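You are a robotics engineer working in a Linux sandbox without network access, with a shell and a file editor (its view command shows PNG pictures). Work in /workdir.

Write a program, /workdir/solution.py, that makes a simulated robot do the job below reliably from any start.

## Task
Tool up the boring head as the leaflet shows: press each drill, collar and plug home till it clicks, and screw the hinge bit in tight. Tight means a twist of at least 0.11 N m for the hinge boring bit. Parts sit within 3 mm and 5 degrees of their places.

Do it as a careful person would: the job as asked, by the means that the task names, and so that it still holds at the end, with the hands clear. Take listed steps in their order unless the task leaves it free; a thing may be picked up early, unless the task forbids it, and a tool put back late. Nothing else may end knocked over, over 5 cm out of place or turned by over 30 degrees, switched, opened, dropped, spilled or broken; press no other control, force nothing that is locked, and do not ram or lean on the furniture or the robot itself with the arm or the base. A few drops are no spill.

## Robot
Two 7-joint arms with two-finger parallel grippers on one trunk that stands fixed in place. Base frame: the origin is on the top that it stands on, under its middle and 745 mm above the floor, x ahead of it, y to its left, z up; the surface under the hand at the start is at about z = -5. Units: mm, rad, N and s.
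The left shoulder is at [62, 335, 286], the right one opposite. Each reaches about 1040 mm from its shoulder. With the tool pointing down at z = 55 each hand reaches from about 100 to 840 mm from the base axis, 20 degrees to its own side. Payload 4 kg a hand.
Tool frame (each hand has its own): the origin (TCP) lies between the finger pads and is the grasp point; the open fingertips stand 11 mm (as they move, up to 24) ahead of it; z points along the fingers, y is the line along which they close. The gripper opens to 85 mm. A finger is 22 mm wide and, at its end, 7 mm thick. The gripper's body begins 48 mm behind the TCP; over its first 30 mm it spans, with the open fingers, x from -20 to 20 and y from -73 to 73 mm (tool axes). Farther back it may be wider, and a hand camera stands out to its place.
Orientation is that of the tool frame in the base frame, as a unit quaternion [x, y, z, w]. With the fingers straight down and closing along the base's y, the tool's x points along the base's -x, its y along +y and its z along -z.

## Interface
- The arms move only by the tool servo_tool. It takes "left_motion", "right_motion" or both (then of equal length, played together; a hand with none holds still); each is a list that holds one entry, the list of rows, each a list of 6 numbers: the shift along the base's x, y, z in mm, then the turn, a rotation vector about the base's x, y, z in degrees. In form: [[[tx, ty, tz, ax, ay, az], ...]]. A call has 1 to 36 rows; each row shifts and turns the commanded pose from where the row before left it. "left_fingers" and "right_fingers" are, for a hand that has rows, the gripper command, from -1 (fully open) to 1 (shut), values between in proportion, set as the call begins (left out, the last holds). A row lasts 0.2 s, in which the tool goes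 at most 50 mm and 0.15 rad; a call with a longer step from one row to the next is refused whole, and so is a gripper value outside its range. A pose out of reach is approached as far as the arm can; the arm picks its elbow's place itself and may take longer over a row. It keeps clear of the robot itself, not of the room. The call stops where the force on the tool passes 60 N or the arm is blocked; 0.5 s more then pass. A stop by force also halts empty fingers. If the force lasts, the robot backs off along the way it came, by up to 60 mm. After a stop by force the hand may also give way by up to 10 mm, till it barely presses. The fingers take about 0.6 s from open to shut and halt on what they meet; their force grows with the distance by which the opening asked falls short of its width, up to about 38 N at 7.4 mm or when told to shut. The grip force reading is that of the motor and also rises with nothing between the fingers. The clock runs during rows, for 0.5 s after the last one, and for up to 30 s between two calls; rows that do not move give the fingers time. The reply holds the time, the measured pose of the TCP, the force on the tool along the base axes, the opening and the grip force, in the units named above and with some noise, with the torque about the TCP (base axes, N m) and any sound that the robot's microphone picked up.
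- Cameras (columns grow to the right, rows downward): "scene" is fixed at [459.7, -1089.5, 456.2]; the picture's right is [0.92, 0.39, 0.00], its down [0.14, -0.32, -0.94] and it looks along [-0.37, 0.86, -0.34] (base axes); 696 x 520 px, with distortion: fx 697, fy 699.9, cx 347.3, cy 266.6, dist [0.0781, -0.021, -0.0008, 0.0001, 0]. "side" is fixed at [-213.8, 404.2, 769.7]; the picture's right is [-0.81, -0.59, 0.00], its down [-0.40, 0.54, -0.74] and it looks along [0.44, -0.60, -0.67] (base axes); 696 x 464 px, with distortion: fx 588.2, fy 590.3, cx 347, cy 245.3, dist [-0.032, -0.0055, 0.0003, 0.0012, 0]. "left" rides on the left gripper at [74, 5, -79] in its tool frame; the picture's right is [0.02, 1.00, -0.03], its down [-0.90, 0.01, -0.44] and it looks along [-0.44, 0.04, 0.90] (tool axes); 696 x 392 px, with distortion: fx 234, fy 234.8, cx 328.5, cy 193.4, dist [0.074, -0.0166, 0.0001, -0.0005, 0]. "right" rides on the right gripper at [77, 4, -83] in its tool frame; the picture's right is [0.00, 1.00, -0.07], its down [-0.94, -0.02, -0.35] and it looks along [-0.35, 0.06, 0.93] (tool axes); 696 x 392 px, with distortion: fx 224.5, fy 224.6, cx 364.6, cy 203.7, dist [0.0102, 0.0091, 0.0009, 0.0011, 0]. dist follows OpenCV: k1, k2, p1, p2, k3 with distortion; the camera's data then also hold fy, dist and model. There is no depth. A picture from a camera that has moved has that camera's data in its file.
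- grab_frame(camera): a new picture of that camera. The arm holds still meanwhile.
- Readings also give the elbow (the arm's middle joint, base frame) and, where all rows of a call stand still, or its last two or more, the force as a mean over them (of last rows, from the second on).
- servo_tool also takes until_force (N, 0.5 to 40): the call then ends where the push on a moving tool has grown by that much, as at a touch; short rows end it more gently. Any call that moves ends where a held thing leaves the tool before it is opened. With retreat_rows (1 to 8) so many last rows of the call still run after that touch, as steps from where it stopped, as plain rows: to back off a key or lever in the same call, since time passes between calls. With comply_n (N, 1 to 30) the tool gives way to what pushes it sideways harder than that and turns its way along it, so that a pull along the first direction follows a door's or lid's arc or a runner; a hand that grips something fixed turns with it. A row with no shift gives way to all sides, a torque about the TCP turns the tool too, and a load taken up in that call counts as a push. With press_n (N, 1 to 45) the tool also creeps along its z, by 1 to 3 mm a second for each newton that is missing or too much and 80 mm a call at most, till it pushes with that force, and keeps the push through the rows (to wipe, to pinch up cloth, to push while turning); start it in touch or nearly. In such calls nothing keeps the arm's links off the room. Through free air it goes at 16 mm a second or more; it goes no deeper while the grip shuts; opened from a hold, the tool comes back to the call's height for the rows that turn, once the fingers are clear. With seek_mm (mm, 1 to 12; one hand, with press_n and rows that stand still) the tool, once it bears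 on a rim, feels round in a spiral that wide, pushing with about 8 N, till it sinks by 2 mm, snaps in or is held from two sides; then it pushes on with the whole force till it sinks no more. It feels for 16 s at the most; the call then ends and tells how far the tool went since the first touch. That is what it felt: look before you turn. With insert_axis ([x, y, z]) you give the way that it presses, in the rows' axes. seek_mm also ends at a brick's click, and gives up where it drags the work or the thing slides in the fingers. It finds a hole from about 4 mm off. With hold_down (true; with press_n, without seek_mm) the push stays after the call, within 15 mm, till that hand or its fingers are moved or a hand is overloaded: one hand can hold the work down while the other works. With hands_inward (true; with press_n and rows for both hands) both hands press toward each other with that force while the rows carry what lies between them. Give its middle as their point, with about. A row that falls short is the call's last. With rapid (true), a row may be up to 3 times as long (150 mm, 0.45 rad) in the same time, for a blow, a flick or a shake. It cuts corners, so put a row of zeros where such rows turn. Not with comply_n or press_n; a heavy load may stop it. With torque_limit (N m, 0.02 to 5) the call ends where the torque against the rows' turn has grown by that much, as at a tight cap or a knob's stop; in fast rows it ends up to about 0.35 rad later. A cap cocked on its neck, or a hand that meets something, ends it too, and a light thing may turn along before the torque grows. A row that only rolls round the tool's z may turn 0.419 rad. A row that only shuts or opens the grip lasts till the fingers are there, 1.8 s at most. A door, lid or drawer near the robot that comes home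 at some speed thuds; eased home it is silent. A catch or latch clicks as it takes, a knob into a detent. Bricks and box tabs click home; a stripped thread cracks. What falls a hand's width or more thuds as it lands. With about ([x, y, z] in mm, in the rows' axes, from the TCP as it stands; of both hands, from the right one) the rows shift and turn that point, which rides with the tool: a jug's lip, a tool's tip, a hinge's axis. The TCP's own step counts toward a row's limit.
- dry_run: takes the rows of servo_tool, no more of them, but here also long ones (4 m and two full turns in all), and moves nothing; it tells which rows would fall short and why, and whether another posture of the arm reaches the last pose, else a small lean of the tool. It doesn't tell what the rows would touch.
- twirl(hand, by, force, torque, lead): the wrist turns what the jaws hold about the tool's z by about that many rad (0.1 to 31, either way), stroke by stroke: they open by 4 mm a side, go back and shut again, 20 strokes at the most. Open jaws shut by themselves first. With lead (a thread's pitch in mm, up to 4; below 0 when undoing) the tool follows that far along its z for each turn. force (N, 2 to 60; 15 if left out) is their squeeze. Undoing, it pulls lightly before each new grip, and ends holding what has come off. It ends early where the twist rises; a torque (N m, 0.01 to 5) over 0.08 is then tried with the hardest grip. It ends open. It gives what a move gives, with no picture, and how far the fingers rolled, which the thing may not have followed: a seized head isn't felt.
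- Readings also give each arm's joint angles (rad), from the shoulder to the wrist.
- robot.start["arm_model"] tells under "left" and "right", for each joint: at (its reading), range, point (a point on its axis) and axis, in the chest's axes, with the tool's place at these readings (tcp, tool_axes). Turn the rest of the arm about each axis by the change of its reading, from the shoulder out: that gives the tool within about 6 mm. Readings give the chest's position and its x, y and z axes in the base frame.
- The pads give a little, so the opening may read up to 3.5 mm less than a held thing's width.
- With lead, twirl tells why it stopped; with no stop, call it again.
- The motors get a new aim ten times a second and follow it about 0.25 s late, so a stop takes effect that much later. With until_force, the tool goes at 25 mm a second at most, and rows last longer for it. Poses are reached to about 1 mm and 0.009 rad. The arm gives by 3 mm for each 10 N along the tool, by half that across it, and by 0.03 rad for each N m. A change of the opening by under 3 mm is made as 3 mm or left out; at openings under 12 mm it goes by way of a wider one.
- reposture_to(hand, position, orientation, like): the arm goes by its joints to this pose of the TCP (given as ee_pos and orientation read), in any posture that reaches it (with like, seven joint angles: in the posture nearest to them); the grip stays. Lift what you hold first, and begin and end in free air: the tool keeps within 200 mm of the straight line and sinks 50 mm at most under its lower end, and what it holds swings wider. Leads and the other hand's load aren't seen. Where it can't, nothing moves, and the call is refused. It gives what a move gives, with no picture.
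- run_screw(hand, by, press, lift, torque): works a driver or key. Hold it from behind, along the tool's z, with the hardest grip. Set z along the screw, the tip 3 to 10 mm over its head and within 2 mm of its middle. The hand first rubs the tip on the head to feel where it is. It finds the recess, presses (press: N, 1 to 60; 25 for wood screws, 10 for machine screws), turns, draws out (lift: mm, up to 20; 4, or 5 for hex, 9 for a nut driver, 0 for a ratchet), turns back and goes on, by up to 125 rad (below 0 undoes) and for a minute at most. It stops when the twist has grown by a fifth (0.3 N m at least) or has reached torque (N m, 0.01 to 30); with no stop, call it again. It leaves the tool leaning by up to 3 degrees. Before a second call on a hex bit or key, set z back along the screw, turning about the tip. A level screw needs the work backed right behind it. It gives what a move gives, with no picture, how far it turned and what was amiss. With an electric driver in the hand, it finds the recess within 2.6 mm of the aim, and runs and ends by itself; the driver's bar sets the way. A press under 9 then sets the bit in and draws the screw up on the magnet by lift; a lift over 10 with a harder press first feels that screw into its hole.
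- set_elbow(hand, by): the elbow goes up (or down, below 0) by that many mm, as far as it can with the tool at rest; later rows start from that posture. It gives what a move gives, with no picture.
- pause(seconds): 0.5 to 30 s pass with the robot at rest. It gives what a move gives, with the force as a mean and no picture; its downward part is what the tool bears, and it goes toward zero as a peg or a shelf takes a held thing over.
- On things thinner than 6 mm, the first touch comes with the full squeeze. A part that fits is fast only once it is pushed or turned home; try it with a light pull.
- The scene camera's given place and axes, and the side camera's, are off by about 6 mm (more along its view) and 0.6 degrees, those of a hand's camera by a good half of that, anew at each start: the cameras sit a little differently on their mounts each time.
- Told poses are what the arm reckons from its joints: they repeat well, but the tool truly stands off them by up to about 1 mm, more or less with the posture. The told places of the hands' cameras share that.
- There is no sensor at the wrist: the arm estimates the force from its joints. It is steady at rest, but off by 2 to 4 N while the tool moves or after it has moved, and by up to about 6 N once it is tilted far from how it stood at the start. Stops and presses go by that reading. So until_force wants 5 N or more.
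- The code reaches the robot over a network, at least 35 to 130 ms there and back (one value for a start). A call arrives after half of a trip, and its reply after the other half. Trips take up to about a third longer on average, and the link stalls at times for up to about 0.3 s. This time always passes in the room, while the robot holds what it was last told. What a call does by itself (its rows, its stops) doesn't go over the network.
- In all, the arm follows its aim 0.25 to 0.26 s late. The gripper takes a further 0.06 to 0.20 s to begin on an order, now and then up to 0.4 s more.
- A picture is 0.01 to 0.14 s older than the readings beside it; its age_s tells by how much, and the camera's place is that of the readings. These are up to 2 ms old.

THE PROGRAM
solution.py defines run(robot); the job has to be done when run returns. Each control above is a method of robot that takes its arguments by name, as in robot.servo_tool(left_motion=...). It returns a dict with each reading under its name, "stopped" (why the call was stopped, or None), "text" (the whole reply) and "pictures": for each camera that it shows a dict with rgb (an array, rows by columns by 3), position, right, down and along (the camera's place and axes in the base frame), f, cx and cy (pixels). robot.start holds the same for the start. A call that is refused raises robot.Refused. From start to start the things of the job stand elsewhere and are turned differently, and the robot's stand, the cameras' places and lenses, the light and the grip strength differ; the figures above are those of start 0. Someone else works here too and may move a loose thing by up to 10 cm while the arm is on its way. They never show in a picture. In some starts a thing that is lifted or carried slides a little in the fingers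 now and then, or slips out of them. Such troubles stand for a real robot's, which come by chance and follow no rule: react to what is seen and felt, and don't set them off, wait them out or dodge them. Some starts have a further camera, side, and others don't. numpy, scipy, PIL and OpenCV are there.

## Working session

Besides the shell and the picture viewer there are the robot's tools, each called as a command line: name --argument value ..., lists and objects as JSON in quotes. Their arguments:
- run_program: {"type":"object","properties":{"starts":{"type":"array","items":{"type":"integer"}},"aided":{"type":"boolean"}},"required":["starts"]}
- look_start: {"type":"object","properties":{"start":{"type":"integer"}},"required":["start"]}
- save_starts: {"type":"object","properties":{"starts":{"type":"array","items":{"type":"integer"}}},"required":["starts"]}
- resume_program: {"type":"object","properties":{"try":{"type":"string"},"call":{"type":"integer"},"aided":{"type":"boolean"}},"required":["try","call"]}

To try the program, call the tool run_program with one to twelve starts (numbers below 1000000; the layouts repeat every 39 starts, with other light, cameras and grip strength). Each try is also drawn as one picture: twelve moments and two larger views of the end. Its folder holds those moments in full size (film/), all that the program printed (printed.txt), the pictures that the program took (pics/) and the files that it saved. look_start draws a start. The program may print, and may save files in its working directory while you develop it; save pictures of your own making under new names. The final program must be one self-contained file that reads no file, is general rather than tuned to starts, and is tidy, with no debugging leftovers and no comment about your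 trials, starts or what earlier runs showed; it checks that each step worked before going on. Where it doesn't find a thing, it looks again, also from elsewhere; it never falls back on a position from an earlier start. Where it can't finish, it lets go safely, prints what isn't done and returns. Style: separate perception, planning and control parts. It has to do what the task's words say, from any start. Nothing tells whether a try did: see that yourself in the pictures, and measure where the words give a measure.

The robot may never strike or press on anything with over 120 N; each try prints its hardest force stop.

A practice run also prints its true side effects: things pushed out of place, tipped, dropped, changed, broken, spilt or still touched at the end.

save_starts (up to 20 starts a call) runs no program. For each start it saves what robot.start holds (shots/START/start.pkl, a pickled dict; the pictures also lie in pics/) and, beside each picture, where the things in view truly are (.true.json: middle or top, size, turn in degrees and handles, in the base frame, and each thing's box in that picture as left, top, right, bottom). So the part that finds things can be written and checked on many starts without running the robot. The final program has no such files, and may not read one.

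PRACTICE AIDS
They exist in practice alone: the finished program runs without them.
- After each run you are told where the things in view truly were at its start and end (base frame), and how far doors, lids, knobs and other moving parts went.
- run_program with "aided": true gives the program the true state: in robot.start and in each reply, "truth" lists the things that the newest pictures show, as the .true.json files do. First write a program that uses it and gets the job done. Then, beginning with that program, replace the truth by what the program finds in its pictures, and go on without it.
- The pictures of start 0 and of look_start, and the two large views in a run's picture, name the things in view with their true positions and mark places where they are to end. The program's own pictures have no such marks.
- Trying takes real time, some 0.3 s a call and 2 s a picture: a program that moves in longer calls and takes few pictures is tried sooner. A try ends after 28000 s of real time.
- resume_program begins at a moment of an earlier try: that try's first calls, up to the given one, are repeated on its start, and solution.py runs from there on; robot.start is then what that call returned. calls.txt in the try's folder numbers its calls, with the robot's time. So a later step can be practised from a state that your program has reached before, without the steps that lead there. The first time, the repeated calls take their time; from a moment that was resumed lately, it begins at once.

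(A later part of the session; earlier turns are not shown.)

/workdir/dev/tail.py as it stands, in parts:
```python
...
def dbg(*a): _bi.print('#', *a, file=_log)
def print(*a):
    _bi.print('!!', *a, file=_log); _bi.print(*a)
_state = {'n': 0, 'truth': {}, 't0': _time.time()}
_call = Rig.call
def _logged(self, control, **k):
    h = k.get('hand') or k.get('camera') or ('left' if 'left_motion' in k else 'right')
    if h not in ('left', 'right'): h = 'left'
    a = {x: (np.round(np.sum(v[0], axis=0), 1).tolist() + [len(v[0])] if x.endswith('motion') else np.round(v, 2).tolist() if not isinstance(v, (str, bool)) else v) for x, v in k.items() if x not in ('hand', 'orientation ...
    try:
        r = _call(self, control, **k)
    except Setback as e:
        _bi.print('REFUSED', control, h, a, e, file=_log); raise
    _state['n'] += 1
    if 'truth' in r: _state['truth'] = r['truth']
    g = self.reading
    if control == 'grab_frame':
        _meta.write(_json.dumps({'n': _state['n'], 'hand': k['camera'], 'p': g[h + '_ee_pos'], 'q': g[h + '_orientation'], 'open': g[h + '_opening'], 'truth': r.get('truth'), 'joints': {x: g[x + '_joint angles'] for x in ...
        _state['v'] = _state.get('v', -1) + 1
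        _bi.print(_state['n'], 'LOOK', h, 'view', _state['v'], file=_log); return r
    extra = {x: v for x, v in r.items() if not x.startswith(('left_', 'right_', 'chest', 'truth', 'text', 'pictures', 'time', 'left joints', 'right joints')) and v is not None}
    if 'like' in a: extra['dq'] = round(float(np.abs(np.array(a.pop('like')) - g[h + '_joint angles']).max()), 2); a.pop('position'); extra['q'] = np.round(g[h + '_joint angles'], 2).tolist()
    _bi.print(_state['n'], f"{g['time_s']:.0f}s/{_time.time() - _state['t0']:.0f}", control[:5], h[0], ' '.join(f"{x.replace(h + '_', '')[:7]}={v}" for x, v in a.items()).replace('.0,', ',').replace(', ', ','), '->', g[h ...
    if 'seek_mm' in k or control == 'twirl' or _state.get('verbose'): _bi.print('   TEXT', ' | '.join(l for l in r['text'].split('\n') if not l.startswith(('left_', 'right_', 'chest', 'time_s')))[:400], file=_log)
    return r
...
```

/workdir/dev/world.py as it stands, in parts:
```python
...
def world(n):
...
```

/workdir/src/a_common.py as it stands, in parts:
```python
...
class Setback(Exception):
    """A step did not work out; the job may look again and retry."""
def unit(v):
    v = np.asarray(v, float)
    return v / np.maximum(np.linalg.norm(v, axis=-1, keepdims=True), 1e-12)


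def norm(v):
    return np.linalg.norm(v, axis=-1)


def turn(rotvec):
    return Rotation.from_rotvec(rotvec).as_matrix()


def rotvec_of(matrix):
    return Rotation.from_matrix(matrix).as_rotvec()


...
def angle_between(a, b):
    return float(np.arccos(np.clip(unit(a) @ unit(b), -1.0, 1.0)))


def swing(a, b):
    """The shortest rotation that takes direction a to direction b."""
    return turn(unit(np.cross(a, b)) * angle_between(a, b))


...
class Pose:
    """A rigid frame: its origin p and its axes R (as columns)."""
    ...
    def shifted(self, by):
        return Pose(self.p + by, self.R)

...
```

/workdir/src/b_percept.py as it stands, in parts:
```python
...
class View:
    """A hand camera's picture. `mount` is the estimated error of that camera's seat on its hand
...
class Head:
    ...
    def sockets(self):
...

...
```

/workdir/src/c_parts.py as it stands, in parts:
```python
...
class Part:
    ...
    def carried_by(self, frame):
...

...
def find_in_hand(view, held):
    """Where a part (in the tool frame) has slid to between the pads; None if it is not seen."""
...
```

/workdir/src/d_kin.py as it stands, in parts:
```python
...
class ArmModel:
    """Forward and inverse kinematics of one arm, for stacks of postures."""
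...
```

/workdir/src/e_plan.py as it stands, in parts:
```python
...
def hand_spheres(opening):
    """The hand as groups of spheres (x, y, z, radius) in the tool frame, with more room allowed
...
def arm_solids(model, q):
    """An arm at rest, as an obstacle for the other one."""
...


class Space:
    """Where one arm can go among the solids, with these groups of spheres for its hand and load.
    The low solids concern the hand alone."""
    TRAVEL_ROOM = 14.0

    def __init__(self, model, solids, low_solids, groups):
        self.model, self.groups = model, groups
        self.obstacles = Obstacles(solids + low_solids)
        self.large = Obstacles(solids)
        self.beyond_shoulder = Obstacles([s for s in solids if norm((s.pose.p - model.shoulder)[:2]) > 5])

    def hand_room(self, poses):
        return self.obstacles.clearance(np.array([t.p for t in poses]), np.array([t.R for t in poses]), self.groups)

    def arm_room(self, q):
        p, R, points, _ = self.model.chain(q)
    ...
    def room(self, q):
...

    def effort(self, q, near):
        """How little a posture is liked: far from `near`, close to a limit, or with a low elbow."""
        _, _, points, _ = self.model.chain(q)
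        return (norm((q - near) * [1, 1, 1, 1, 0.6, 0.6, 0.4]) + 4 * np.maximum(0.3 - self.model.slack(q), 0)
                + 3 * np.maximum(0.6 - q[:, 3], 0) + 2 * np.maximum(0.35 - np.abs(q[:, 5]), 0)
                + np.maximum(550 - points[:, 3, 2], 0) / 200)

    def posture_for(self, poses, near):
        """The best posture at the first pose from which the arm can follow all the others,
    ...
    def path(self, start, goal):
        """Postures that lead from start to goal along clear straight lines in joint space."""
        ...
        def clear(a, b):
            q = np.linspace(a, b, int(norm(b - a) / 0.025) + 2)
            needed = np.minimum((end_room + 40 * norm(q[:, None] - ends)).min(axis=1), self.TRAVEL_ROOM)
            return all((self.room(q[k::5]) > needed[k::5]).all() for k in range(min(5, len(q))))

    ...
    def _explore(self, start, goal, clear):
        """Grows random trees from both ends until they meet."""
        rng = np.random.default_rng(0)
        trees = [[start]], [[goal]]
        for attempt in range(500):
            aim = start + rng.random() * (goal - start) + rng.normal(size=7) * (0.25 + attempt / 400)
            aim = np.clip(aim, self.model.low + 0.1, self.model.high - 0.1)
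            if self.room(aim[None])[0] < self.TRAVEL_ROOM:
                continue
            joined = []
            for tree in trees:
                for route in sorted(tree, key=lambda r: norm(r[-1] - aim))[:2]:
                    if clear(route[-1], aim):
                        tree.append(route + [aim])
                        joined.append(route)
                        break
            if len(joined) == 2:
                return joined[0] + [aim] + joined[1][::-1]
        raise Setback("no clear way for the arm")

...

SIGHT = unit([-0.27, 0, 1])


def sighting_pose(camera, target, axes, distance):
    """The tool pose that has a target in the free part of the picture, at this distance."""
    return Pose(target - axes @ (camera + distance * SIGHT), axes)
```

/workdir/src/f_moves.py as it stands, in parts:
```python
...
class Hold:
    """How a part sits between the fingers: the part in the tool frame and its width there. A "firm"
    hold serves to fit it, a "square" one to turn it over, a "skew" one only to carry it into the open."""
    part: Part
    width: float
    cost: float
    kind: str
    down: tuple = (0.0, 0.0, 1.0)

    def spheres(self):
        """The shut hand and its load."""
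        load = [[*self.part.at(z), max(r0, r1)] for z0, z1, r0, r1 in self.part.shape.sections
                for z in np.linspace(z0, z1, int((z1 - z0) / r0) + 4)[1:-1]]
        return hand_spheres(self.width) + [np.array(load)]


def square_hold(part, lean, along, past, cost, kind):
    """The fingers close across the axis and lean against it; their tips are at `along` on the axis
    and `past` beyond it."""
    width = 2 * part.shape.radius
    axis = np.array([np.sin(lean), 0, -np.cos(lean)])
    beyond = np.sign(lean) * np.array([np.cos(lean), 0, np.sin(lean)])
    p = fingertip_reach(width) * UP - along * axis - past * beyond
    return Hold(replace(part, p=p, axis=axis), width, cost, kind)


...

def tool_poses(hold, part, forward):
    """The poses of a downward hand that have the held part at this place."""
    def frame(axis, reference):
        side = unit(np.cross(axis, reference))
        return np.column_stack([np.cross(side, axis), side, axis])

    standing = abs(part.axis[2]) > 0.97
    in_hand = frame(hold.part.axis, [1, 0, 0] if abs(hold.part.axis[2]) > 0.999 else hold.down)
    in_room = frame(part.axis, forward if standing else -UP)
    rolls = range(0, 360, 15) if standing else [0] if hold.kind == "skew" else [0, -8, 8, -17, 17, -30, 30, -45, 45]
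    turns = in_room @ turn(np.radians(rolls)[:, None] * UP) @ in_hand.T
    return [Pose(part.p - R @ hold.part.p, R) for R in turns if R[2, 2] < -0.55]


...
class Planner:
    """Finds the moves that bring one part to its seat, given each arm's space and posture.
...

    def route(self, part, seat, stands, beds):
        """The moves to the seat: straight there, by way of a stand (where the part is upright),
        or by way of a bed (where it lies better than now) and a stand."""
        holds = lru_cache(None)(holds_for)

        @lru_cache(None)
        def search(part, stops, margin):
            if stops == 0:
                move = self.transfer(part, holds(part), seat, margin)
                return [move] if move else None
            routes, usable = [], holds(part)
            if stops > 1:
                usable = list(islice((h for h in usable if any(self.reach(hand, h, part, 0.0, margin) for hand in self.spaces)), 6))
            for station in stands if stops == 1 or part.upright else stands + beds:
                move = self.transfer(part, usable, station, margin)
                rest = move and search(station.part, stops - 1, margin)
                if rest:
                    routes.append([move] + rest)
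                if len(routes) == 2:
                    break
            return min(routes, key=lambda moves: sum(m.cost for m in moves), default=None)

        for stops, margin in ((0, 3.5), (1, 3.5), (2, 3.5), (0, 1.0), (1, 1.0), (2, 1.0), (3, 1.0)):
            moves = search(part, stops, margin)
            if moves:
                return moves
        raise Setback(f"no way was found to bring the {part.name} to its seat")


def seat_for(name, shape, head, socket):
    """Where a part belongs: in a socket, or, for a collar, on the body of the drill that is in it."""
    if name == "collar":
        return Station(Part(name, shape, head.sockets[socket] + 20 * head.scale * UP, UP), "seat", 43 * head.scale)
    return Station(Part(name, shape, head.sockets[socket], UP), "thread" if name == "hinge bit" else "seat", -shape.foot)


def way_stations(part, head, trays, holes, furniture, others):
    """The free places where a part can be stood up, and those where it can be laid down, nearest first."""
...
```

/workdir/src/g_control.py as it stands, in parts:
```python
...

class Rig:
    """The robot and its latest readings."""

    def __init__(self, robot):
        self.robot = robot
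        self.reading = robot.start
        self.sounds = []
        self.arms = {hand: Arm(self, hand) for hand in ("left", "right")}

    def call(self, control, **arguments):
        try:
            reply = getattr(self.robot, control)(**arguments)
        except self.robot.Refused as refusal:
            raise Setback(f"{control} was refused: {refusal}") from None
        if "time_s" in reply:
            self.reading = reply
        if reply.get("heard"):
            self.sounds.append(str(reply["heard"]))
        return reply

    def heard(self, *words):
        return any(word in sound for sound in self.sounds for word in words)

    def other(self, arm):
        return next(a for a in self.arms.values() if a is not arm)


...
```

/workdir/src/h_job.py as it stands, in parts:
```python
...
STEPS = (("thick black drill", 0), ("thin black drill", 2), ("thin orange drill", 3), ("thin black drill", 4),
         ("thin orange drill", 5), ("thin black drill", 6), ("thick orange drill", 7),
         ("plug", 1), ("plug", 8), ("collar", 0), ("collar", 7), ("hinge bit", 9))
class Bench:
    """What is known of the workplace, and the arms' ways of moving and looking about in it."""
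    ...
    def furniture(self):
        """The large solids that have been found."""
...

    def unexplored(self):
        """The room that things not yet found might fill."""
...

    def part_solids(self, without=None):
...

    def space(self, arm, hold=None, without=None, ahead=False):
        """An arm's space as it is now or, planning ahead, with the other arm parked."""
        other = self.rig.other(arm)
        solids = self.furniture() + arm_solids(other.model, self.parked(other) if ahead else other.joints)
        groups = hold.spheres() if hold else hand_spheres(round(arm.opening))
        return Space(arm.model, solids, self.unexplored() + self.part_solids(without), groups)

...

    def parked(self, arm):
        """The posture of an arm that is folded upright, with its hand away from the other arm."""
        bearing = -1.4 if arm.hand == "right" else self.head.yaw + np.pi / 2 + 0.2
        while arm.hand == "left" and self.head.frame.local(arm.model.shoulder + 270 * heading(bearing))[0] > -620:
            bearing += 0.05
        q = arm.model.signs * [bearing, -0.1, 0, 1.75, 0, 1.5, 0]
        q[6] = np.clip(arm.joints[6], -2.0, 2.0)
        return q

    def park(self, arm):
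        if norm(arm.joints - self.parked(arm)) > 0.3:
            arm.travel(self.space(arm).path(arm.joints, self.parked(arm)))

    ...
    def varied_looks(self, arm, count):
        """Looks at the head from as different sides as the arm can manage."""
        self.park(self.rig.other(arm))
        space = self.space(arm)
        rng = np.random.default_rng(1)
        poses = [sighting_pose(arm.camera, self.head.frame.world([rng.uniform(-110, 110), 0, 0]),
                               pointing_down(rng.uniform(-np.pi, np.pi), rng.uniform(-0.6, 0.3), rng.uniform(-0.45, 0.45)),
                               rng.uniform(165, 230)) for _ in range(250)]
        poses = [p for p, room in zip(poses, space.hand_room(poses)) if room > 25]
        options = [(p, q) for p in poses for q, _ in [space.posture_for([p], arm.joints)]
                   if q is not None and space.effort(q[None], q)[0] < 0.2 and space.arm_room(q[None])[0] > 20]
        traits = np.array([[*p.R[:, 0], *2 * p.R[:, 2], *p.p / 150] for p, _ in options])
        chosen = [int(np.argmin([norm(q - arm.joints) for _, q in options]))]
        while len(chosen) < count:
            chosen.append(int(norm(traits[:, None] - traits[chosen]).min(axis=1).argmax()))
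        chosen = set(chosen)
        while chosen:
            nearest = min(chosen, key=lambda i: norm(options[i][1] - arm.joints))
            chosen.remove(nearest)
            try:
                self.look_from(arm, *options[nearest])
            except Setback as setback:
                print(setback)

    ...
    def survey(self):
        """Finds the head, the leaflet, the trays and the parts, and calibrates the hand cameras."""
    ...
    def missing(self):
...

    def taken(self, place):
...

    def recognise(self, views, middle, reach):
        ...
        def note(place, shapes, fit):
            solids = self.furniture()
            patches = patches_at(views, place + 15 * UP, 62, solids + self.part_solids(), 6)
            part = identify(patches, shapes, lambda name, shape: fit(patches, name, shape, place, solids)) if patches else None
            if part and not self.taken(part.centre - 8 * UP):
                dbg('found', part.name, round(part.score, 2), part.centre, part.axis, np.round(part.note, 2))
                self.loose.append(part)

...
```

```bash
cd /workdir; for r in 011_start23 011_start27 011_start36; do echo $r; sed -n '/# touch/,$p' runs/$r/log.txt | grep -v -e TEXT -e LOOK -e '^#' | sed -E 's/ about=[^ ]*//; s/ insert_=[^ ]*//; s/\{.*stopped.*/STOP/; s/servo . motion=//' | cut -d' ' -f3- | head -22 | cut -c1-130; done; cat runs/014_start23/printed.txt | cut -c1-160 | head -30
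```

```text
011_start23
[0,0,0,0,0,-114.6,16] press_n=5 torque_=0.2 -> [293.9, -348.2, 130.0] F [-3.4, -1.2, 2.3] T -0.14 o 33.1 
[0,0,0,0,0,0,3] -> [293.9, -348.2, 130.0] F [-3.3, -0.9, 1.9] T -0.13 o 33.1 
[0,0,-0.3,0,0,0,2] -> [293.9, -348.2, 130.0] F [-3.1, -1.1, 1.9] T -0.13 o 33.1 
[0,0,0,0,0,0,1] fingers=-0.06 -> [294.0, -348.2, 130.0] F [-0.1, -1.8, 0.7] T -0.08 o 44.6 
[0,0,0,0,0,114.6,16] -> [293.5, -349.0, 128.8] F [-0.1, 1.2, -0.4] T -0.12 o 44.6 
[0,0,0,0,0,0,1] fingers=1.0 -> [293.5, -348.8, 128.9] F [-0.2, 1.1, 0.0] T -0.13 o 33.1 
[0,0,0,0,0,-114.6,16] press_n=5 torque_=0.2 -> [292.9, -349.1, 128.6] F [-4.2, -2.8, 6.2] T 0.07 o 33.1 
[0,0,0,0,0,0,3] -> [292.9, -349.1, 128.6] F [-4.1, -2.7, 6.2] T 0.06 o 33.1 
[0,0,-1.4,0,0,0,2] -> [292.9, -349.1, 128.6] F [-4.7, -2.5, 9.3] T 0.05 o 33.1 
[0,0,0,0,0,0,1] fingers=-0.06 -> [292.9, -349.1, 128.6] F [0.0, 0.3, 2.0] T 0.03 o 45.7 
[0,0,0,0,0,114.6,16] -> [293.8, -348.9, 126.2] F [-0.3, -1.2, 0.6] T -0.12 o 45.7 
[0,0,0,0,0,0,1] fingers=1.0 -> [293.8, -349.1, 126.3] F [-0.3, -2.3, 0.8] T -0.12 o 32.4 
[0,0,0,0,0,-114.6,16] press_n=5 torque_=0.2 -> [292.8, -348.9, 125.8] F [-3.8, -5.2, 4.1] T -0.1 o 32.4 
[0,0,0,0,0,0,3] -> [292.8, -348.9, 125.8] F [-3.6, -4.8, 4.1] T -0.1 o 32.4 
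[0,0,-2.8,0,0,0,2] -> [292.8, -348.9, 125.8] F [-5.4, -4.9, 13.7] T -0.09 o 32.4 
[0,0,0,0,0,0,1] fingers=-0.06 -> [292.7, -348.9, 125.7] F [0.3, -1.7, -0.9] T -0.13 o 45.4 
[0,0,0,0,0,114.6,16] -> [293.8, -348.9, 121.8] F [0.7, -0.6, 0.6] T -0.15 o 45.4 
[0,0,0,0,0,0,1] fingers=1.0 -> [293.8, -349.0, 121.9] F [0.7, -0.5, 0.6] T -0.16 o 32.4 
[0,0,0,0,0,-114.6,16] press_n=5 torque_=0.2 -> [293.0, -349.2, 121.2] F [-4.0, -3.0, 3.0] T -0.11 o 32.4 
[0,0,0,0,0,0,3] -> [293.0, -349.2, 121.2] F [-4.1, -3.1, 3.1] T -0.11 o 32.4 
[0,0,-4.6,0,0,0,2] -> [293.0, -349.2, 121.2] F [-6.9, 0.1, 15.7] T -0.12 o 32.4 
[0,0,0,0,0,0,1] fingers=-0.06 -> [292.8, -349.2, 121.1] F [-0.1, 0.4, -1.3] T -0.13 o 44.6 
011_start27
[0,0,0,0,0,-114.6,16] press_n=5 torque_=0.2 -> [314.0, -215.7, 127.7] F [1.4, -1.6, 2.4] T -0.05 o 31.3 
[0,0,0,0,0,0,3] -> [314.0, -215.7, 127.7] F [1.4, -1.4, 2.4] T -0.06 o 31.3 
[0,0,-0.5,0,0,0,2] -> [314.0, -215.7, 127.7] F [1.4, -1.4, 2.4] T -0.06 o 31.3 
[0,0,0,0,0,0,1] fingers=-0.06 -> [314.0, -215.7, 127.7] F [-0.7, -0.5, -0.8] T -0.05 o 45.7 
[0,0,0,0,0,114.6,16] -> [314.5, -215.2, 126.0] F [-0.5, -0.4, -0.8] T -0.05 o 45.7 
[0,0,0,0,0,0,1] fingers=1.0 -> [314.4, -215.2, 126.0] F [-0.6, -0.4, -0.5] T -0.05 o 32.0 
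[0,0,0,0,0,-114.6,16] press_n=5 torque_=0.2 -> [314.4, -215.2, 125.5] F [1.5, 0.4, 3.2] T 0.03 o 32.0 
[0,0,0,0,0,0,3] -> [314.4, -215.2, 125.5] F [1.4, 0.4, 3.2] T 0.03 o 32.0 
[0,0,-2.2,0,0,0,2] -> [314.4, -215.2, 125.5] F [0.0, 0.2, 9.7] T 0.04 o 32.0 
[0,0,0,0,0,0,1] fingers=-0.06 -> [314.5, -215.2, 125.3] F [-0.3, 0.6, -0.2] T 0.04 o 44.6 
[0,0,0,0,0,114.6,16] -> [314.6, -215.5, 121.8] F [-0.2, 0.0, -0.8] T 0.01 o 44.6 
[0,0,0,0,0,0,1] fingers=1.0 -> [314.7, -215.4, 121.9] F [-0.1, 0.5, -0.5] T 0.03 o 32.0 
[0,0,0,0,0,-114.6,16] press_n=5 torque_=0.2 -> [314.6, -215.4, 121.4] F [1.4, -1.6, 2.3] T -0.02 o 32.0 
[0,0,0,0,0,0,3] -> [314.6, -215.4, 121.4] F [1.3, -1.5, 2.3] T -0.02 o 32.0 
[0,0,-4.1,0,0,0,2] -> [314.6, -215.4, 121.4] F [-2.0, -2.4, 18.9] T -0.03 o 32.0 
[0,0,0,0,0,0,1] fingers=-0.06 -> [314.6, -215.4, 121.4] F [-0.7, -0.9, -0.7] T -0.02 o 44.6 
[0,0,0,0,0,114.6,16] -> [314.6, -215.4, 115.4] F [-1.0, -0.3, 0.2] T -0.04 o 44.6 
[0,0,0,0,0,0,1] fingers=1.0 -> [314.8, -215.2, 115.5] F [-1.1, -0.2, 0.0] T -0.07 o 32.0 
[0,0,0,0,0,-114.6,16] press_n=5 torque_=0.2 -> [314.7, -215.3, 115.3] F [-0.8, -0.6, -0.8] T -0.05 o 32.0 STOP
[0,0,0,0,0,0,3] -> [314.7, -215.3, 115.3] F [-0.8, -1.0, -1.1] T -0.05 o 32.0 
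[0,0,0,0,0,0,2] -> [314.7, -215.3, 115.3] F [-0.9, -1.2, -1.0] T -0.05 o 32.0 
[0,0,0,0,0,0,1] fingers=-0.06 -> [314.7, -215.3, 115.2] F [-1.0, -1.2, -1.2] T -0.06 o 44.6 
011_start36
0 129.9 [0.6, -2.5, -2.9] -0.14 33.1   [(102.0, 40.0)]
1 130.1 [-2.0, -3.2, 0.9] -0.21 33.1   [(101.0, -81.0)]
2 130.5 [-1.2, -2.9, 1.5] -0.11 33.1   [(101.0, 159.0)]
3 130.6 [0.3, -1.1, 2.2] -0.17 33.1  stopped in row 3 ( [(101.0, 138.0)]
+ 130.6 [1.6, -0.7, 2.1] -0.1 33.1   [(101.0, 137.0)]
+ 130.6 [1.7, -0.1, 2.5] -0.16 33.1   [(101.0, 136.0)]
+ 130.6 [1.6, 0.4, 1.9] -0.02 33.1   [(101.0, 135.0)]
+ 130.6 [1.8, 0.3, 1.1] -0.18 33.1   [(101.0, 134.0)]
+ 130.6 [1.0, 0.5, 2.1] -0.17 33.1   [(101.0, 133.0)]
+ 130.6 [0.6, 0.9, 1.9] -0.1 33.1   [(101.0, 132.0)]
+ 130.6 [0.5, -0.5, 0.3] -0.28 33.1   [(101.0, 129.0)]
+ 130.5 [1.6, -0.6, 1.1] -0.16 33.1   [(101.0, 126.0)]
+ 130.5 [0.6, -0.5, 1.3] -0.2 33.1   [(101.0, 123.0)]
+ 130.5 [-0.2, -0.3, 0.4] -0.05 33.1   [(101.0, 108.0)]
+ 130.4 [-0.1, 0.0, 1.7] -0.23 33.1   [(101.0, 93.0)]
+ 130.4 [-2.6, -0.5, 1.0] -0.15 33.1   [(101.0, 78.0)]
open 130.4 [-0.4, 1.0, 1.6] -0.15 42.8   [(101.0, 78.0)]
twirl 129.8 [1.7, -1.6, -0.3] -0.11 49.3   [(100.0, -111.0)]
force: [1.64, -1.45, -0.33]
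right_wrist_torque: [0.09, 0.12, -0.11]
right_opening: 49.3
right_grasp_force: 0.1
right_joint angles: [-0.712, 0.202, -0.724, 2.407, 0.26, 0.583, -1.854]
right_elbow: [116.1, -388.2, 699.0]
chest position: [-0.0, 0.0, 285.9]
chest axes: [[1.0, 0.0, 0.0], [0.0, 1.0, 0.0], [0.0, 0.0, 1.0]]
fingers rolled: 3.002
strokes: 3
```

```bash
cd /workdir; cat runs/0{07,08,09,10,11}*/log.txt runs/*/printed.txt 2>/dev/null | grep -o "stopped[^}|]*" | sed -E 's/[0-9.]+/N/g; s/(left|right)/H/g' | cut -c1-260 | sort | uniq -c | sort -rn | head -14; grep -h REFUSED runs/01*/log.txt | cut -c1-330 | sort -u | head -12; cat dev/lib.py | head -40
```

```text
     10 stopped on its way: stopped (H hand): the arm was blocked (forearm on something outside); the commanded pose is now the measured one
      5 stopped': "stopped in row N (H hand): the force on the tool changed by as much as was asked; the commanded pose now lies on the row's line, as far along as the tool got", 'stopped in row N (H hand)': "the force on the tool changed by as much as was asked; the 
      4 stopped': 'stopped (H hand): the arm was blocked (forearm on something outside); the commanded pose is now the measured one', 'the H forearm leant on something, up to N N': '', 'hardest press of base, trunk or arm so far': 'N N', 'stops so far': N, 'stopped (H
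      3 stopped on its way: {reply['stopped']
      2 stopped: the twist at the wrist rose to the torque asked for
      2 stopped': 'stopped in row N (H hand): the torque grew by the amount asked; the commanded pose is now the measured one', 'stopped in row N (H hand)': 'the torque grew by the amount asked; the commanded pose is now the measured one'
      2 stopped': 'stopped (H hand): the arm was blocked (forearm on something outside); the commanded pose is now the measured one', 'the H forearm leant on something, up to N N': '', 'stops so far': N, 'stopped (H hand)': 'the arm was blocked (forearm on something o
      2 stopped in row N (H hand): the torque grew by the amount asked; the commanded pose is now the measured one
      1 stopped': None, 'text': 'H hand would fall short: row N, N (row N: joint N at its end (N is at the shoulder); short by N mm and N rad; no clear posture reaches the last pose from here)', 'H hand would fall short': 'row N, N (row N: joint N at its end (N is at 
      1 stopped': 'stopped in row N (H hand): it sank and bears again, or is held from two sides; the commanded pose is now the measured one', 'the H tool went since the first touch': [N, -N, N], 'stopped in row N (H hand)': 'it sank and bears again, or is held from t
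      1 stopped': 'stopped (H hand): the arm was blocked (hand on something outside); the commanded pose is now the measured one', 'the H forearm leant on something, up to N N': '', 'stops so far': N, 'stopped (H hand)': 'the arm was blocked (hand on something outside
      1 stopped', 'text', 'time_s', 'H_ee_pos', 'H_orientation', 'H_force', 'H_wrist_torque', 'H_opening', 'H_grasp_force', 'H_joint angles', 'H_elbow', 'H_ee_pos', 'H_orientation', 'H_force', 'H_wrist_torque', 'H_opening', 'H_grasp_force', 'H_joint angles', 'H_elbow'
      1 stopped', 'text', 'taken', 'truth', 'pictures'])
      1 stopped on its way: stopped (H hand): the arm was blocked (hand on something outside); the commanded pose is now the measured one
REFUSED reposture_to left {'position': [198.5, -42.59, 684.63], 'like': [-2.59, -1.2, 0.15, 0.74, 0.79, 1.93, 2.47]} reposture_to was refused: it found no way there; nothing moved
REFUSED reposture_to right {'position': [-34.86, -187.66, 184.35], 'like': [-0.94, -0.5, -2.07, 2.24, -0.52, 1.44, -1.47]} reposture_to was refused: it found no way there; nothing moved
REFUSED reposture_to right {'position': [-94.92, 336.99, 934.35], 'like': [-1.96, -0.8, 1.01, 0.49, 0.9, 0.69, 0.7]} reposture_to was refused: it found no way there; nothing moved
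REFUSED reposture_to right {'position': [0.63, -325.72, 734.28], 'like': [-0.69, 0.73, -2.95, 0.98, -0.25, 1.94, -2.3]} reposture_to was refused: it found no way there; nothing moved
REFUSED reposture_to right {'position': [344.37, -279.51, 783.35], 'like': [-1.94, -1.13, -0.53, 1.02, -0.05, 1.43, -1.39]} reposture_to was refused: it found no way there; nothing moved
REFUSED reposture_to right {'position': [403.13, 345.22, 487.79], 'like': [1.1, 0.43, -0.16, 1.36, 1.12, 0.37, -0.22]} reposture_to was refused: it found no way there; nothing moved
REFUSED reposture_to right {'position': [474.51, -537.16, 280.37], 'like': [-1.49, 0.34, -1.14, 1.86, 0.24, 0.73, -1.15]} reposture_to was refused: it found no way there; nothing moved
REFUSED reposture_to right {'position': [535.36, 201.04, 174.76], 'like': [0.79, 0.71, -0.17, 1.54, 0.86, 0.3, -0.82]} reposture_to was refused: it found no way there; nothing moved
REFUSED reposture_to right {'position': [73.13, -978.89, 1076.88], 'like': [-1.53, 0.85, 2.56, 0.13, 1.04, 0.37, -1.34]} reposture_to was refused: it found no way there; nothing moved
REFUSED reposture_to right {'position': [91.3, -138.3, 173.58], 'like': [-0.35, -0.05, -1.25, 2.42, -0.4, 0.85, 0.25]} reposture_to was refused: it found no way there; nothing moved
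import pickle,re,time,sys,glob,json,os
sys.path.insert(0,'/workdir/dev')
from cam import load
exec(''.join(open(f).read() for f in sorted(glob.glob('/workdir/src/*.py'))))
np.set_printoptions(suppress=True,precision=2,linewidth=200)
def dbg(*a): pass
def load_views(d):
    M={'left':np.zeros(6),'right':np.zeros(6)}
    fs=[f[:-4] for f in sorted(glob.glob(d+'/pics/*.png'),key=lambda f:int(os.path.basename(f).split('_')[0])) if not os.path.basename(f).startswith('000_')]
    vs=[]
    for f,l in zip(fs,open(d+'/views.jsonl')):
        m=json.loads(l);assert f.endswith(m['hand'])
        v=View(load(f),m['hand'],M[m['hand']],Pose(np.array(m['p']),Rotation.from_quat(m['q']).as_matrix()),m['open']);v.meta=m;v.file=f;vs.append(v)
    return vs,M
def sheet(ims,cols,name='view/a.png',scale=1):
    ims=[cv2.resize(i,None,fx=scale,fy=scale,interpolation=cv2.INTER_AREA if scale<1 else cv2.INTER_CUBIC) for i in ims]
    ims+=[ims[0]*0]*(-len(ims)%cols)
    cv2.imwrite('/workdir/'+name,np.vstack([np.hstack(ims[i:i+cols]) for i in range(0,len(ims),cols)])[...,::-1])
def truths(vs):
    seen={}
    for v in vs:
        for t in v.meta['truth'] or []:
            if not any(t['name']==u['name'] and norm(np.subtract(t['centre'],u['centre']))<8 for u in seen.values()): seen[len(seen)]=t
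    return list(seen.values())
def session(d):
    """views, head (calibrated; cached)"""
    vs,M=load_views(d)
    f=d+'/cal.pkl'
    if not os.path.exists(f):
        H=next(h for h in (find_head(v,-5.) for v in vs) if h)
        H,e=calibrate(vs[:25],H,M); pickle.dump((H.vector(),M),open(f,'wb'))
    x,m=pickle.load(open(f,'rb'))
    for h in M: M[h][:]=m[h]
    return vs,Head.from_vector(x)
def crop(v,p,half,n=160):
    """picture of a ball of radius half around p, resampled upright"""
    z=unit(p-v.pose.p);x=unit(np.cross(v.pose.R[:,1],z));y=np.cross(z,x)
    g=grid(np.linspace(-half,half,n),np.linspace(-half,half,n))
    return v.sample(p+g[...,:1]*x+g[...,1:2]*y).astype(np.uint8)
NAMES={'blanking plug':'plug','countersink collar':'collar','hinge boring bit':'hinge bit'}
```

```bash
cd /workdir; cp -r src /tmp/src_ctx2; python3 - <<'E'
import re
def sub(f,a,b,n=1):
    s=open(f).read(); assert a in s,(f,a); open(f,'w').write(s.replace(a,b,n))
f='src/e_plan.py'
sub(f,'''    The low solids concern the hand alone."""
    TRAVEL_ROOM = 14.0

    def __init__(self, model, solids, low_solids, groups):
        self.model, self.groups = model, groups
''','''    The low solids concern the hand alone. It keeps away from postures that the robot has refused."""
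    TRAVEL_ROOM = 14.0

    def __init__(self, model, solids, low_solids, groups, refused):
        self.model, self.groups, self.refused = model, groups, refused
''')
sub(f,'''        """How little a posture is liked: far from `near`, close to a limit, or with a low elbow."""''','''        """How little a posture is liked: far from `near`, close to a limit, twisted, or with a low elbow."""''')
sub(f,'''+ 2 * np.maximum(0.35 - np.abs(q[:, 5]), 0)
                + np.maximum(550 - points[:, 3, 2], 0) / 200)''','''+ 2 * np.clip(0.45 - q[:, 5], 0, 0.5)
                + np.maximum(np.abs(q[:, [2, 4]]) - 1.3, 0).sum(axis=1) + np.maximum(550 - points[:, 3, 2], 0) / 200
                + sum(2.0 * (norm(q - bad) < 0.4) for bad in self.refused))''')
sub(f,'''            needed = np.minimum((end_room''','''            if any(norm(q - bad).min() < min(0.25, 0.7 * norm(ends - bad).min()) for bad in self.refused):
                return False
            needed = np.minimum((end_room''')
sub(f,'''        rng = np.random.default_rng(0)
        trees''','''        rng = np.random.default_rng(len(self.refused))
        trees''')
sub(f,'''            aim = np.clip(aim, self.model.low + 0.1, self.model.high - 0.1)
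            if self.room(aim[None])[0] < self.TRAVEL_ROOM:''','''            aim = np.clip(aim, self.model.low + 0.2, self.model.high - 0.2)
            if self.effort(aim[None], aim)[0] > 0.3 + attempt / 100 or self.room(aim[None])[0] < self.TRAVEL_ROOM:''')
sub(f,'range(500)','range(800)')

f='src/f_moves.py'
sub(f,'''    hold serves to fit it, a "square" one to turn it over, a "skew" one only to carry it into the open."""''','''    hold serves to fit it, a "square" one to turn it over, a "skew" one only to carry it into the open.
    In a "push" the fingertips just stand on it."""''')
sub(f,'''def square_hold(part, lean, along, past, cost, kind):''','''def square_hold(part, lean, along, past, cost, kind, width=None):''')
sub(f,'''    width = 2 * part.shape.radius
    axis''','''    width = 2 * part.shape.radius if width is None else width
    axis''')
sub(f,'''def tool_poses(''','''def pushes_for(part):
    """The ways of setting the fingertips on top of an upright part; on a collar they straddle the drill."""
    shape = part.shape
    if part.name == "plug":
        return [square_hold(part, lean, shape.top + 11 * np.sin(abs(lean)), 11 * np.cos(lean), 4 * abs(lean), "push", 0)
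                for lean in np.radians([0, -15, 15, -30, 30, -45, 45])]
    return [square_hold(part, lean, shape.top - shape.bore / 2, 0, 8 * abs(lean), "push", 2.8 * shape.bore)
            for lean in np.radians([0, -10, 10, -20, 20])]


def tool_poses(''')

f='src/g_control.py'
s=open(f).read()
s=s[:s.index('class Rig:')]+'''class Refusal(Setback):
    """The robot refused a call, and nothing moved."""


class Rig:
    """The robot and its latest readings."""

    def __init__(self, robot):
        self.robot = robot
        self.reading = robot.start
        self.sounds = []
        self.arms = {hand: Arm(self, hand) for hand in ("left", "right")}

    def call(self, control, **arguments):
        try:
            reply = getattr(self.robot, control)(**arguments)
        except self.robot.Refused as refusal:
            raise Refusal(f"{control} was refused: {refusal}") from None
        if "time_s" in reply:
            self.reading = reply
        if reply.get("heard"):
            self.sounds.append(str(reply["heard"]))
        return reply

    @property
    def clicked(self):
        return any(word in sound for sound in self.sounds for word in ("snap", "click"))

    def other(self, arm):
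        return next(a for a in self.arms.values() if a is not arm)


class Arm:
    """One arm with its gripper and camera. `aim` is the pose that it was last told to take,
    `hold` how it holds a part, if it has one."""
    HARDEST_PRESS = 44.0
    TIGHT = 0.28

    def __init__(self, rig, hand):
        self.rig, self.hand = rig, hand
        self.model = ArmModel(rig.reading, hand)
        self.aim, self.hold = self.pose, None
        self.mount = np.zeros(6)
        self.refused = []

    def read(self, name):
        return np.array(self.rig.reading[f"{self.hand}_{name}"], float)

    @property
    def pose(self):
        return Pose(self.read("ee_pos"), Rotation.from_quat(self.read("orientation")).as_matrix())

    @property
    def joints(self):
        return self.read("joint angles")

    @property
    def opening(self):
        return float(self.read("opening"))

    @property
    def holding(self):
        """Whether the fingers stand as wide as the held part is."""
        if not self.hold or self.hold.kind == "skew":
            return bool(self.hold) and self.opening > 6
        return -5.0 < self.opening - self.hold.width < 2.5

    def height_over(self, pose):
        return float(self.pose.p[2] - pose.p[2])

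    def look(self):
        picture = self.rig.call("grab_frame", camera=self.hand)["pictures"][self.hand]
        return View(picture, self.hand, self.mount, self.pose, self.opening)

    def _rows(self, rows, **options):
        motion = {f"{self.hand}_motion": [np.asarray(rows, float).tolist()]}
        return self.rig.call("servo_tool", **motion, **options)["stopped"]

    def rest(self, rows=1, **options):
        return self._rows(np.zeros((rows, 6)), **options)

    def set_opening(self, opening):
        if abs(opening - self.opening) > 1.5:
            self.rest(**{f"{self.hand}_fingers": float(np.clip(1 - opening / 42.5, -1, 1))})

    def grip(self, hold):
        """Shuts the fingers; tells whether they have the part."""
        self.set_opening(0)
        self.hold = hold
        return self.holding

    def let_go(self, opening):
        """Opens in two steps, so that the pads come off the part gently."""
        self.set_opening(self.opening + 5)
        self.set_opening(max(opening, self.opening))
        self.hold = None

    def glide(self, goal, speed=120.0, **options):
        """Moves the aim along a straight line; tells why the arm stopped early, or None."""
        shift, spin = goal.p - self.aim.p, rotvec_of(goal.R @ self.aim.R.T)
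        count = int(np.clip(max(norm(shift) / (0.2 * speed), norm(spin) / 0.12), 0, 34)) + 1
        row = np.concatenate([shift, np.degrees(spin)]) / count
        stopped = self._rows([row] * count + [np.zeros(6)], **options)
        if stopped and "row's line" in stopped:
            self.aim = self.aim.shifted((self.pose.p - self.aim.p) @ unit(shift) * unit(shift))
        else:
            self.aim = self.pose if stopped else goal
        return stopped

    def lower_to(self, height, over, speed, force):
        """Goes straight down to a height over a pose; tells whether it met something before."""
        return bool(self.glide(self.aim.shifted((over.p[2] + height - self.aim.p[2]) * UP), speed, until_force=force))

    def travel(self, path, goal=None):
        """Follows postures; the last one is brought exactly to `goal`, if that is given."""
        for q in path:
            hops = np.linspace(self.joints, q, int(np.abs(q - self.joints)[:6].max() / 0.8) + 2)[1:]
            for k, hop in enumerate(hops):
                exact = goal is not None and q is path[-1] and k == len(hops) - 1
                pose = goal if exact else self.model.pose(hop)
                try:
                    reply = self.rig.call("reposture_to", hand=self.hand, position=pose.p.tolist(),
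                                          orientation=Rotation.from_matrix(pose.R).as_quat().tolist(), like=hop.tolist())
                except Refusal:
                    self.refused += [(self.joints + hop) / 2, hop]
                    raise
                self.aim = self.pose if reply["stopped"] else pose
                if reply["stopped"]:
                    raise Setback(f"the {self.hand} arm stopped on its way: {reply['stopped']}")

    def feed(self, seated, depth):
        """Lowers the held part by `depth` into or onto its counterpart, feeling for the way if it
        lands on the rim. Tells whether it went in."""
        entered = max(depth - 8, 0)
        for spiral in (3, 6, 0):
            if self.height_over(seated) < depth - 4.5 or not self.lower_to(entered, seated, 10, 6):
                return True
            if self.height_over(seated) < depth - 4.5:
                return True
            if spiral and self.holding:
                self.rest(3, press_n=9, seek_mm=spiral, insert_axis=[0, 0, -1])
                self.aim = self.pose
        return False

    def press_home(self, seated):
        """Pushes straight down, harder and harder, until the part clicks. Tells whether it did."""
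        self.lower_to(1.5, seated, 25, 12)
        for _ in range(10):
            if self.rig.clicked or self.read("force")[2] > self.HARDEST_PRESS or self.height_over(seated) < -6:
                break
            self.glide(self.aim.shifted(-3 * UP), speed=10)
        self.glide(Pose(np.append(self.aim.p[:2], self.pose.p[2]), self.aim.R))
        return self.rig.clicked

    def circle(self, about, angle, step, **options):
        """Turns the hand round an upright axis; tells how far it got."""
        count, before = int(abs(angle) / step) + 1, self.aim
        rows = [[0, 0, 0, 0, 0, np.degrees(angle) / count]] * count + [[0] * 6]
        stopped = self._rows(rows, about=((about - before.p) * [1, 1, 0]).tolist(), **options)
        self.aim = self.pose if stopped else before.turned(turn(angle * UP), about)
        return angle / 2 + rotvec_of(turn(-angle / 2 * UP) @ self.aim.R @ before.R.T)[2]

    def stroke(self, about, sweep, opening):
        """Turns the held part clockwise until it resists, by `sweep` at the most, lets go and turns
        back. Gives the angle and the twist that the part bore just before the fingers came off it."""
        angle = self.circle(about, 0.07 - sweep, 0.09, torque_limit=0.35)
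        angle += self.circle(about, -0.07, 0.04)
        loaded = self.read("wrist_torque")[2]
        self.let_go(opening)
        twist = loaded - self.read("wrist_torque")[2]
        self.circle(about, -angle, 0.14)
        return -angle, twist


'''
open(f,'w').write(s)

f='src/e_plan.py'
sub(f,'''SIGHT = unit([-0.27, 0, 1])


def sighting_pose(camera, target, axes, distance):''','''CAMERA, SIGHT = np.array([80.0, 0.0, -83.0]), unit([-0.27, 0, 1])


def sighting_pose(target, axes, distance):''')
sub(f,'(camera + distance','(CAMERA + distance')
f='src/h_job.py'
sub(f,'sighting_pose(arm.camera, ','sighting_pose(',5)
s=open(f).read()
a=s.index('    def space(self'); b=s.index('    def parked(')
s=s[:a]+'''    def space(self, arm, without=None, ahead=False):
        """An arm's space as it is now or, planning ahead, with the other arm parked."""
        other = self.rig.other(arm)
        solids = self.furniture() + arm_solids(other.model, self.parked(other) if ahead else other.joints)
        groups = arm.hold.spheres() if arm.hold else hand_spheres(round(arm.opening))
        return Space(arm.model, solids, self.unexplored() + self.part_solids(without), groups, arm.refused)

    def move_joints(self, arm, q, pose=None):
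        """Brings an arm to a posture, by another way if the robot refuses one."""
        for tries_left in (4, 3, 2, 1, 0):
            try:
                return arm.travel(self.space(arm).path(arm.joints, q), pose)
            except Refusal:
                if not tries_left:
                    raise

    def go(self, arm, pose, q=None):
        self.park(self.rig.other(arm))
        if q is None:
            q, _ = self.space(arm).posture_for([pose], arm.joints)
        if q is None:
            raise Setback(f"the {arm.hand} arm cannot reach {pose.p.round()}")
        self.move_joints(arm, q, pose)

'''+s[b:]
s=s.replace("arm.travel(self.space(arm).path(arm.joints, self.parked(arm)))","self.move_joints(arm, self.parked(arm))")
a=s.index('    def route(self')
s=s[:a]+'''    def planner(self, part, shunned=()):
        spaces = {hand: (self.space(arm, without=part, ahead=True), arm.joints) for hand, arm in self.rig.arms.items()}
        return Planner(spaces, self.head.frame.R[:, 0], shunned)

    def stations(self, part):
        return way_stations(part, self.head, self.trays, self.holes, self.furniture(), self.part_solids(part))

    def route(self, part, seat, shunned=()):
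        return self.planner(part, shunned).route(part, seat, *self.stations(part))

    def find_again(self, view, part):
        return find_again(view, part, self.furniture() + self.part_solids(part))


'''
s=s.replace("if part and not self.taken(part.centre - 8 * UP):","if part and part.name in self.missing() and not self.taken(part.centre - 8 * UP):")
open(f,'w').write(s)
sub('src/f_moves.py','head.sockets[socket] + 20 * head.scale * UP, UP), "seat", 43 * head.scale)','head.sockets[socket] + 22.3 * head.scale * UP, UP), "seat", 40.5 * head.scale)')
E
cat > src/i_fit.py <<'E'
class Fitter:
    """Carries out the leaflet's steps, one move at a time, and checks each."""
    PITCH = 1.15

    def __init__(self, bench):
        self.bench, self.rig = bench, bench.rig
        self.last_seen = None
        self.shunned = []

    def fit(self, name, socket):
        """Brings one part of this name to its seat, taking up the work again after setbacks."""
        bench = self.bench
        seat = seat_for(name, bench.shapes[name], bench.head, socket)
        self.last_seen, self.shunned = None, []
        for _ in range(16):
            if not any(part.name == name for part in bench.loose):
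                bench.search(name, self.last_seen)
            part = min((p for p in bench.loose if p.name == name), key=lambda p: norm(p.p - seat.part.p) - 1000 * p.upright)
            move = bench.route(part, seat, self.shunned)[0]
            dbg('MOVE', name, socket, move.hand, move.station.kind, move.hold.kind, move.hold.part.axis, round(move.cost, 1))
            arm = self.rig.arms[move.hand]
            try:
                self.take(arm, part, move)
                self.put(arm, move.station, move.put)
            except Setback as setback:
                print(setback)
                self.empty_hand(arm)
            if seat.part in bench.fitted:
                return
        raise Setback(f"the {name} could not be fitted")

    def take(self, arm, part, move):
        """Grips a part where the hand's camera finds it, and lifts it."""
        bench, reach = self.bench, move.take
        arm.set_opening(min(arm.opening, reach.opening))
        bench.go(arm, reach.hover, reach.posture)
        arm.set_opening(reach.opening)
        way = unit(reach.hover.p - reach.pose.p)
        self.last_seen = part.centre
        for pose in (reach.hover, reach.pose.shifted(25 * way)):
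            arm.glide(pose)
            found = bench.find_again(arm.look(), part)
            if not found or norm(found.centre - part.centre) > 4 or angle_between(found.axis, part.axis) > 0.2:
                arm.glide(reach.hover)
                bench.loose = [p for p in bench.loose if p is not part] + [found] * bool(found)
                raise Setback(f"the {part.name} is not where it was")
        grasp = reach.pose.turned(swing(part.axis, found.axis), part.centre).shifted(found.centre - part.centre)
        arm.glide(grasp.shifted(22 * way))
        blocked = arm.glide(grasp, speed=25, until_force=8) and norm(arm.pose.p - grasp.p) > 2.5
        bench.loose.remove(part)
        if blocked or not arm.grip(move.hold):
            self.shunned.append(reach.pose)
            arm.let_go(reach.opening) if arm.hold else None
            arm.glide(reach.hover)
            raise Setback(f"the {part.name} could not be gripped")
        for pose, speed in ((grasp.shifted(22 * way), 50), (reach.hover, 120)):
            arm.glide(pose, speed)
        self.check_hold(arm)

    @staticmethod
    def check_hold(arm):
        if not arm.holding:
            raise Setback(f"the {arm.hold.part.name} slipped in the fingers")

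    def put(self, arm, station, reach):
        """Carries the held part to a station, leaves it there, and draws the hand back."""
        bench, hold, seated = self.bench, arm.hold, reach.pose
        bench.go(arm, reach.hover, reach.posture)
        arm.glide(seated.shifted(min(station.depth + 18, reach.hover.p[2] - seated.p[2]) * UP))
        self.check_hold(arm)
        held = find_in_hand(arm.look(), hold.part)
        self.rig.sounds.clear()
        if station.kind == "flat":
            arm.lower_to(0, seated, 10, 5)
        elif station.kind == "thread":
            arm.lower_to(0, seated, 8, 6)
            self.screw(arm, station, reach)
        else:
            raised = seated.world(hold.part.p)[2] - station.part.p[2]
            entered = arm.feed(seated, station.depth - raised)
            if not entered or not arm.holding:
                arm.glide(reach.hover)
                raise Setback(f"the {hold.part.name} did not go in")
            if station.kind == "seat":
                arm.press_home(seated)
            elif arm.height_over(seated) > 2:
                arm.lower_to(1, seated, 20, 6)
        dbg('PUT', self.rig.clicked, arm.pose.p - seated.p)
        if arm.hold:
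            arm.let_go(reach.opening)
        arm.glide(arm.aim.shifted(reach.hover.p - seated.p))
        self.last_seen = station.part.p
        if station.kind == "seat" and not self.rig.clicked and not self.push_home(station.part):
            raise Setback(f"the {hold.part.name} did not click home")
        (bench.loose if station.kind in ("flat", "hole") else bench.fitted).append(station.part)
        bench.find_again(arm.look(), station.part)

    def push_home(self, part):
        """Presses on the top of a part that stands loose in its seat. Tells whether it clicked."""
        bench = self.bench
        planner = bench.planner(part)
        options = [(push.cost + reach.cost, arm, push, reach) for push in pushes_for(part) for arm in self.rig.arms.values()
                   for reach in [planner.reach(arm.hand, push, part, 0.0, 1.0)] if reach]
        if not options:
            return False
        _, arm, push, reach = min(options, key=lambda option: option[0])
        bench.loose.append(part)
        try:
            arm.set_opening(push.width)
            bench.go(arm, reach.hover, reach.posture)
        finally:
            bench.loose.remove(part)
        clicked = arm.press_home(reach.pose)
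        arm.glide(reach.hover)
        return clicked

    def screw(self, arm, station, reach):
        """Winds the hinge bit in, stroke by stroke, until it bears well over the twist asked for."""
        hold, start, turned = arm.hold, arm.aim, 0.0
        dbg('touch', arm.height_over(reach.pose))
        for _ in range(int(50 / reach.sweep) + 8):
            angle, twist = arm.stroke(station.part.p, reach.sweep, reach.opening)
            turned += angle
            dbg('stroke', round(angle, 2), round(twist, 2), round(turned, 1))
            if twist > arm.TIGHT:
                return
            arm.glide(start.shifted(-min(self.PITCH * turned / (2 * np.pi), 6) * UP))
            if not arm.grip(hold):
                break
        arm.let_go(reach.opening)
        arm.glide(reach.hover)
        raise Setback("the hinge bit did not come tight")

    def empty_hand(self, arm):
        """After a setback: lays down what the hand still holds, so that it can be looked at anew."""
        if not arm.hold:
            return
        self.last_seen = arm.pose.p
        if arm.opening < 3:
            arm.hold = None
            return
        bench, part = self.bench, arm.hold.part.carried_by(arm.pose)
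        planner = bench.planner(None)
        for bed in bench.stations(part)[1]:
            reach = planner.put(arm.hand, arm.hold, bed, 1.0)
            if reach:
                self.put(arm, bed, reach)
                bench.loose.remove(bed.part)
                return
        raise Setback("no place to lay the part down")


def run(robot):
    bench = Bench(Rig(robot))
    steps = list(STEPS)
    try:
        bench.survey()
        fitter = Fitter(bench)
        while steps:
            fitter.fit(*steps[0])
            steps.pop(0)
    except Setback as setback:
        print(f"Stopped: {setback}. Not done: " + ", ".join(f"{name} at socket {socket + 1}" for name, socket in steps))
    for arm in bench.rig.arms.values():
        bench.park(arm)
E
python3 - <<'E'
f='/workdir/dev/tail.py';s=open(f).read()
s=s.replace("    if 'like' in a:","""    arm = self.arms[h]
    for x in list(extra):
        if x.startswith('stopped ') : del extra[x]
    if 'stopped' in extra: extra['stopped'] = extra['stopped'].split(': ', 1)[-1][:70]
    if arm.hold and r.get('truth'):
        c = arm.pose.world(arm.hold.part.centre); t = min(r['truth'], key=lambda t: norm(np.array(t.get('centre', [9999] * 3)) - c))
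        extra['slid'] = np.round((np.array(t.get('centre', [0] * 3)) - c) @ arm.pose.R).astype(int).tolist(), int(t.get('tilt', 0) - np.degrees(angle_between(arm.pose.R @ arm.hold.part.axis, UP)))
    if 'like' in a:""")
s=s.replace("_bi.print('!!', *a, file=_log); _bi.print(*a)","_bi.print('!!', *a, file=_log)\n    if str(a[0]).startswith('Stopped'): _bi.print(str(a[0])[:200])")
s+='''
_run = run
def run(robot):
    import traceback
    try: _run(robot)
    except Exception:
        _bi.print(traceback.format_exc(), file=_log); raise
    dbg('END')
'''
open(f,'w').write(s)
E
sh dev/build.sh && export OMP_NUM_THREADS=1 OPENBLAS_NUM_THREADS=1 && LATE=1 python3 dev/world.py 2 5
```

```text
2 8s        | rE2.0>r-38>l r90>l-38>l | r r | l90>l-53>r~180
5 11s        | r90>l-38>l l-90>r-38>r10 | l-45>r r10 | l-53>r10~135
```

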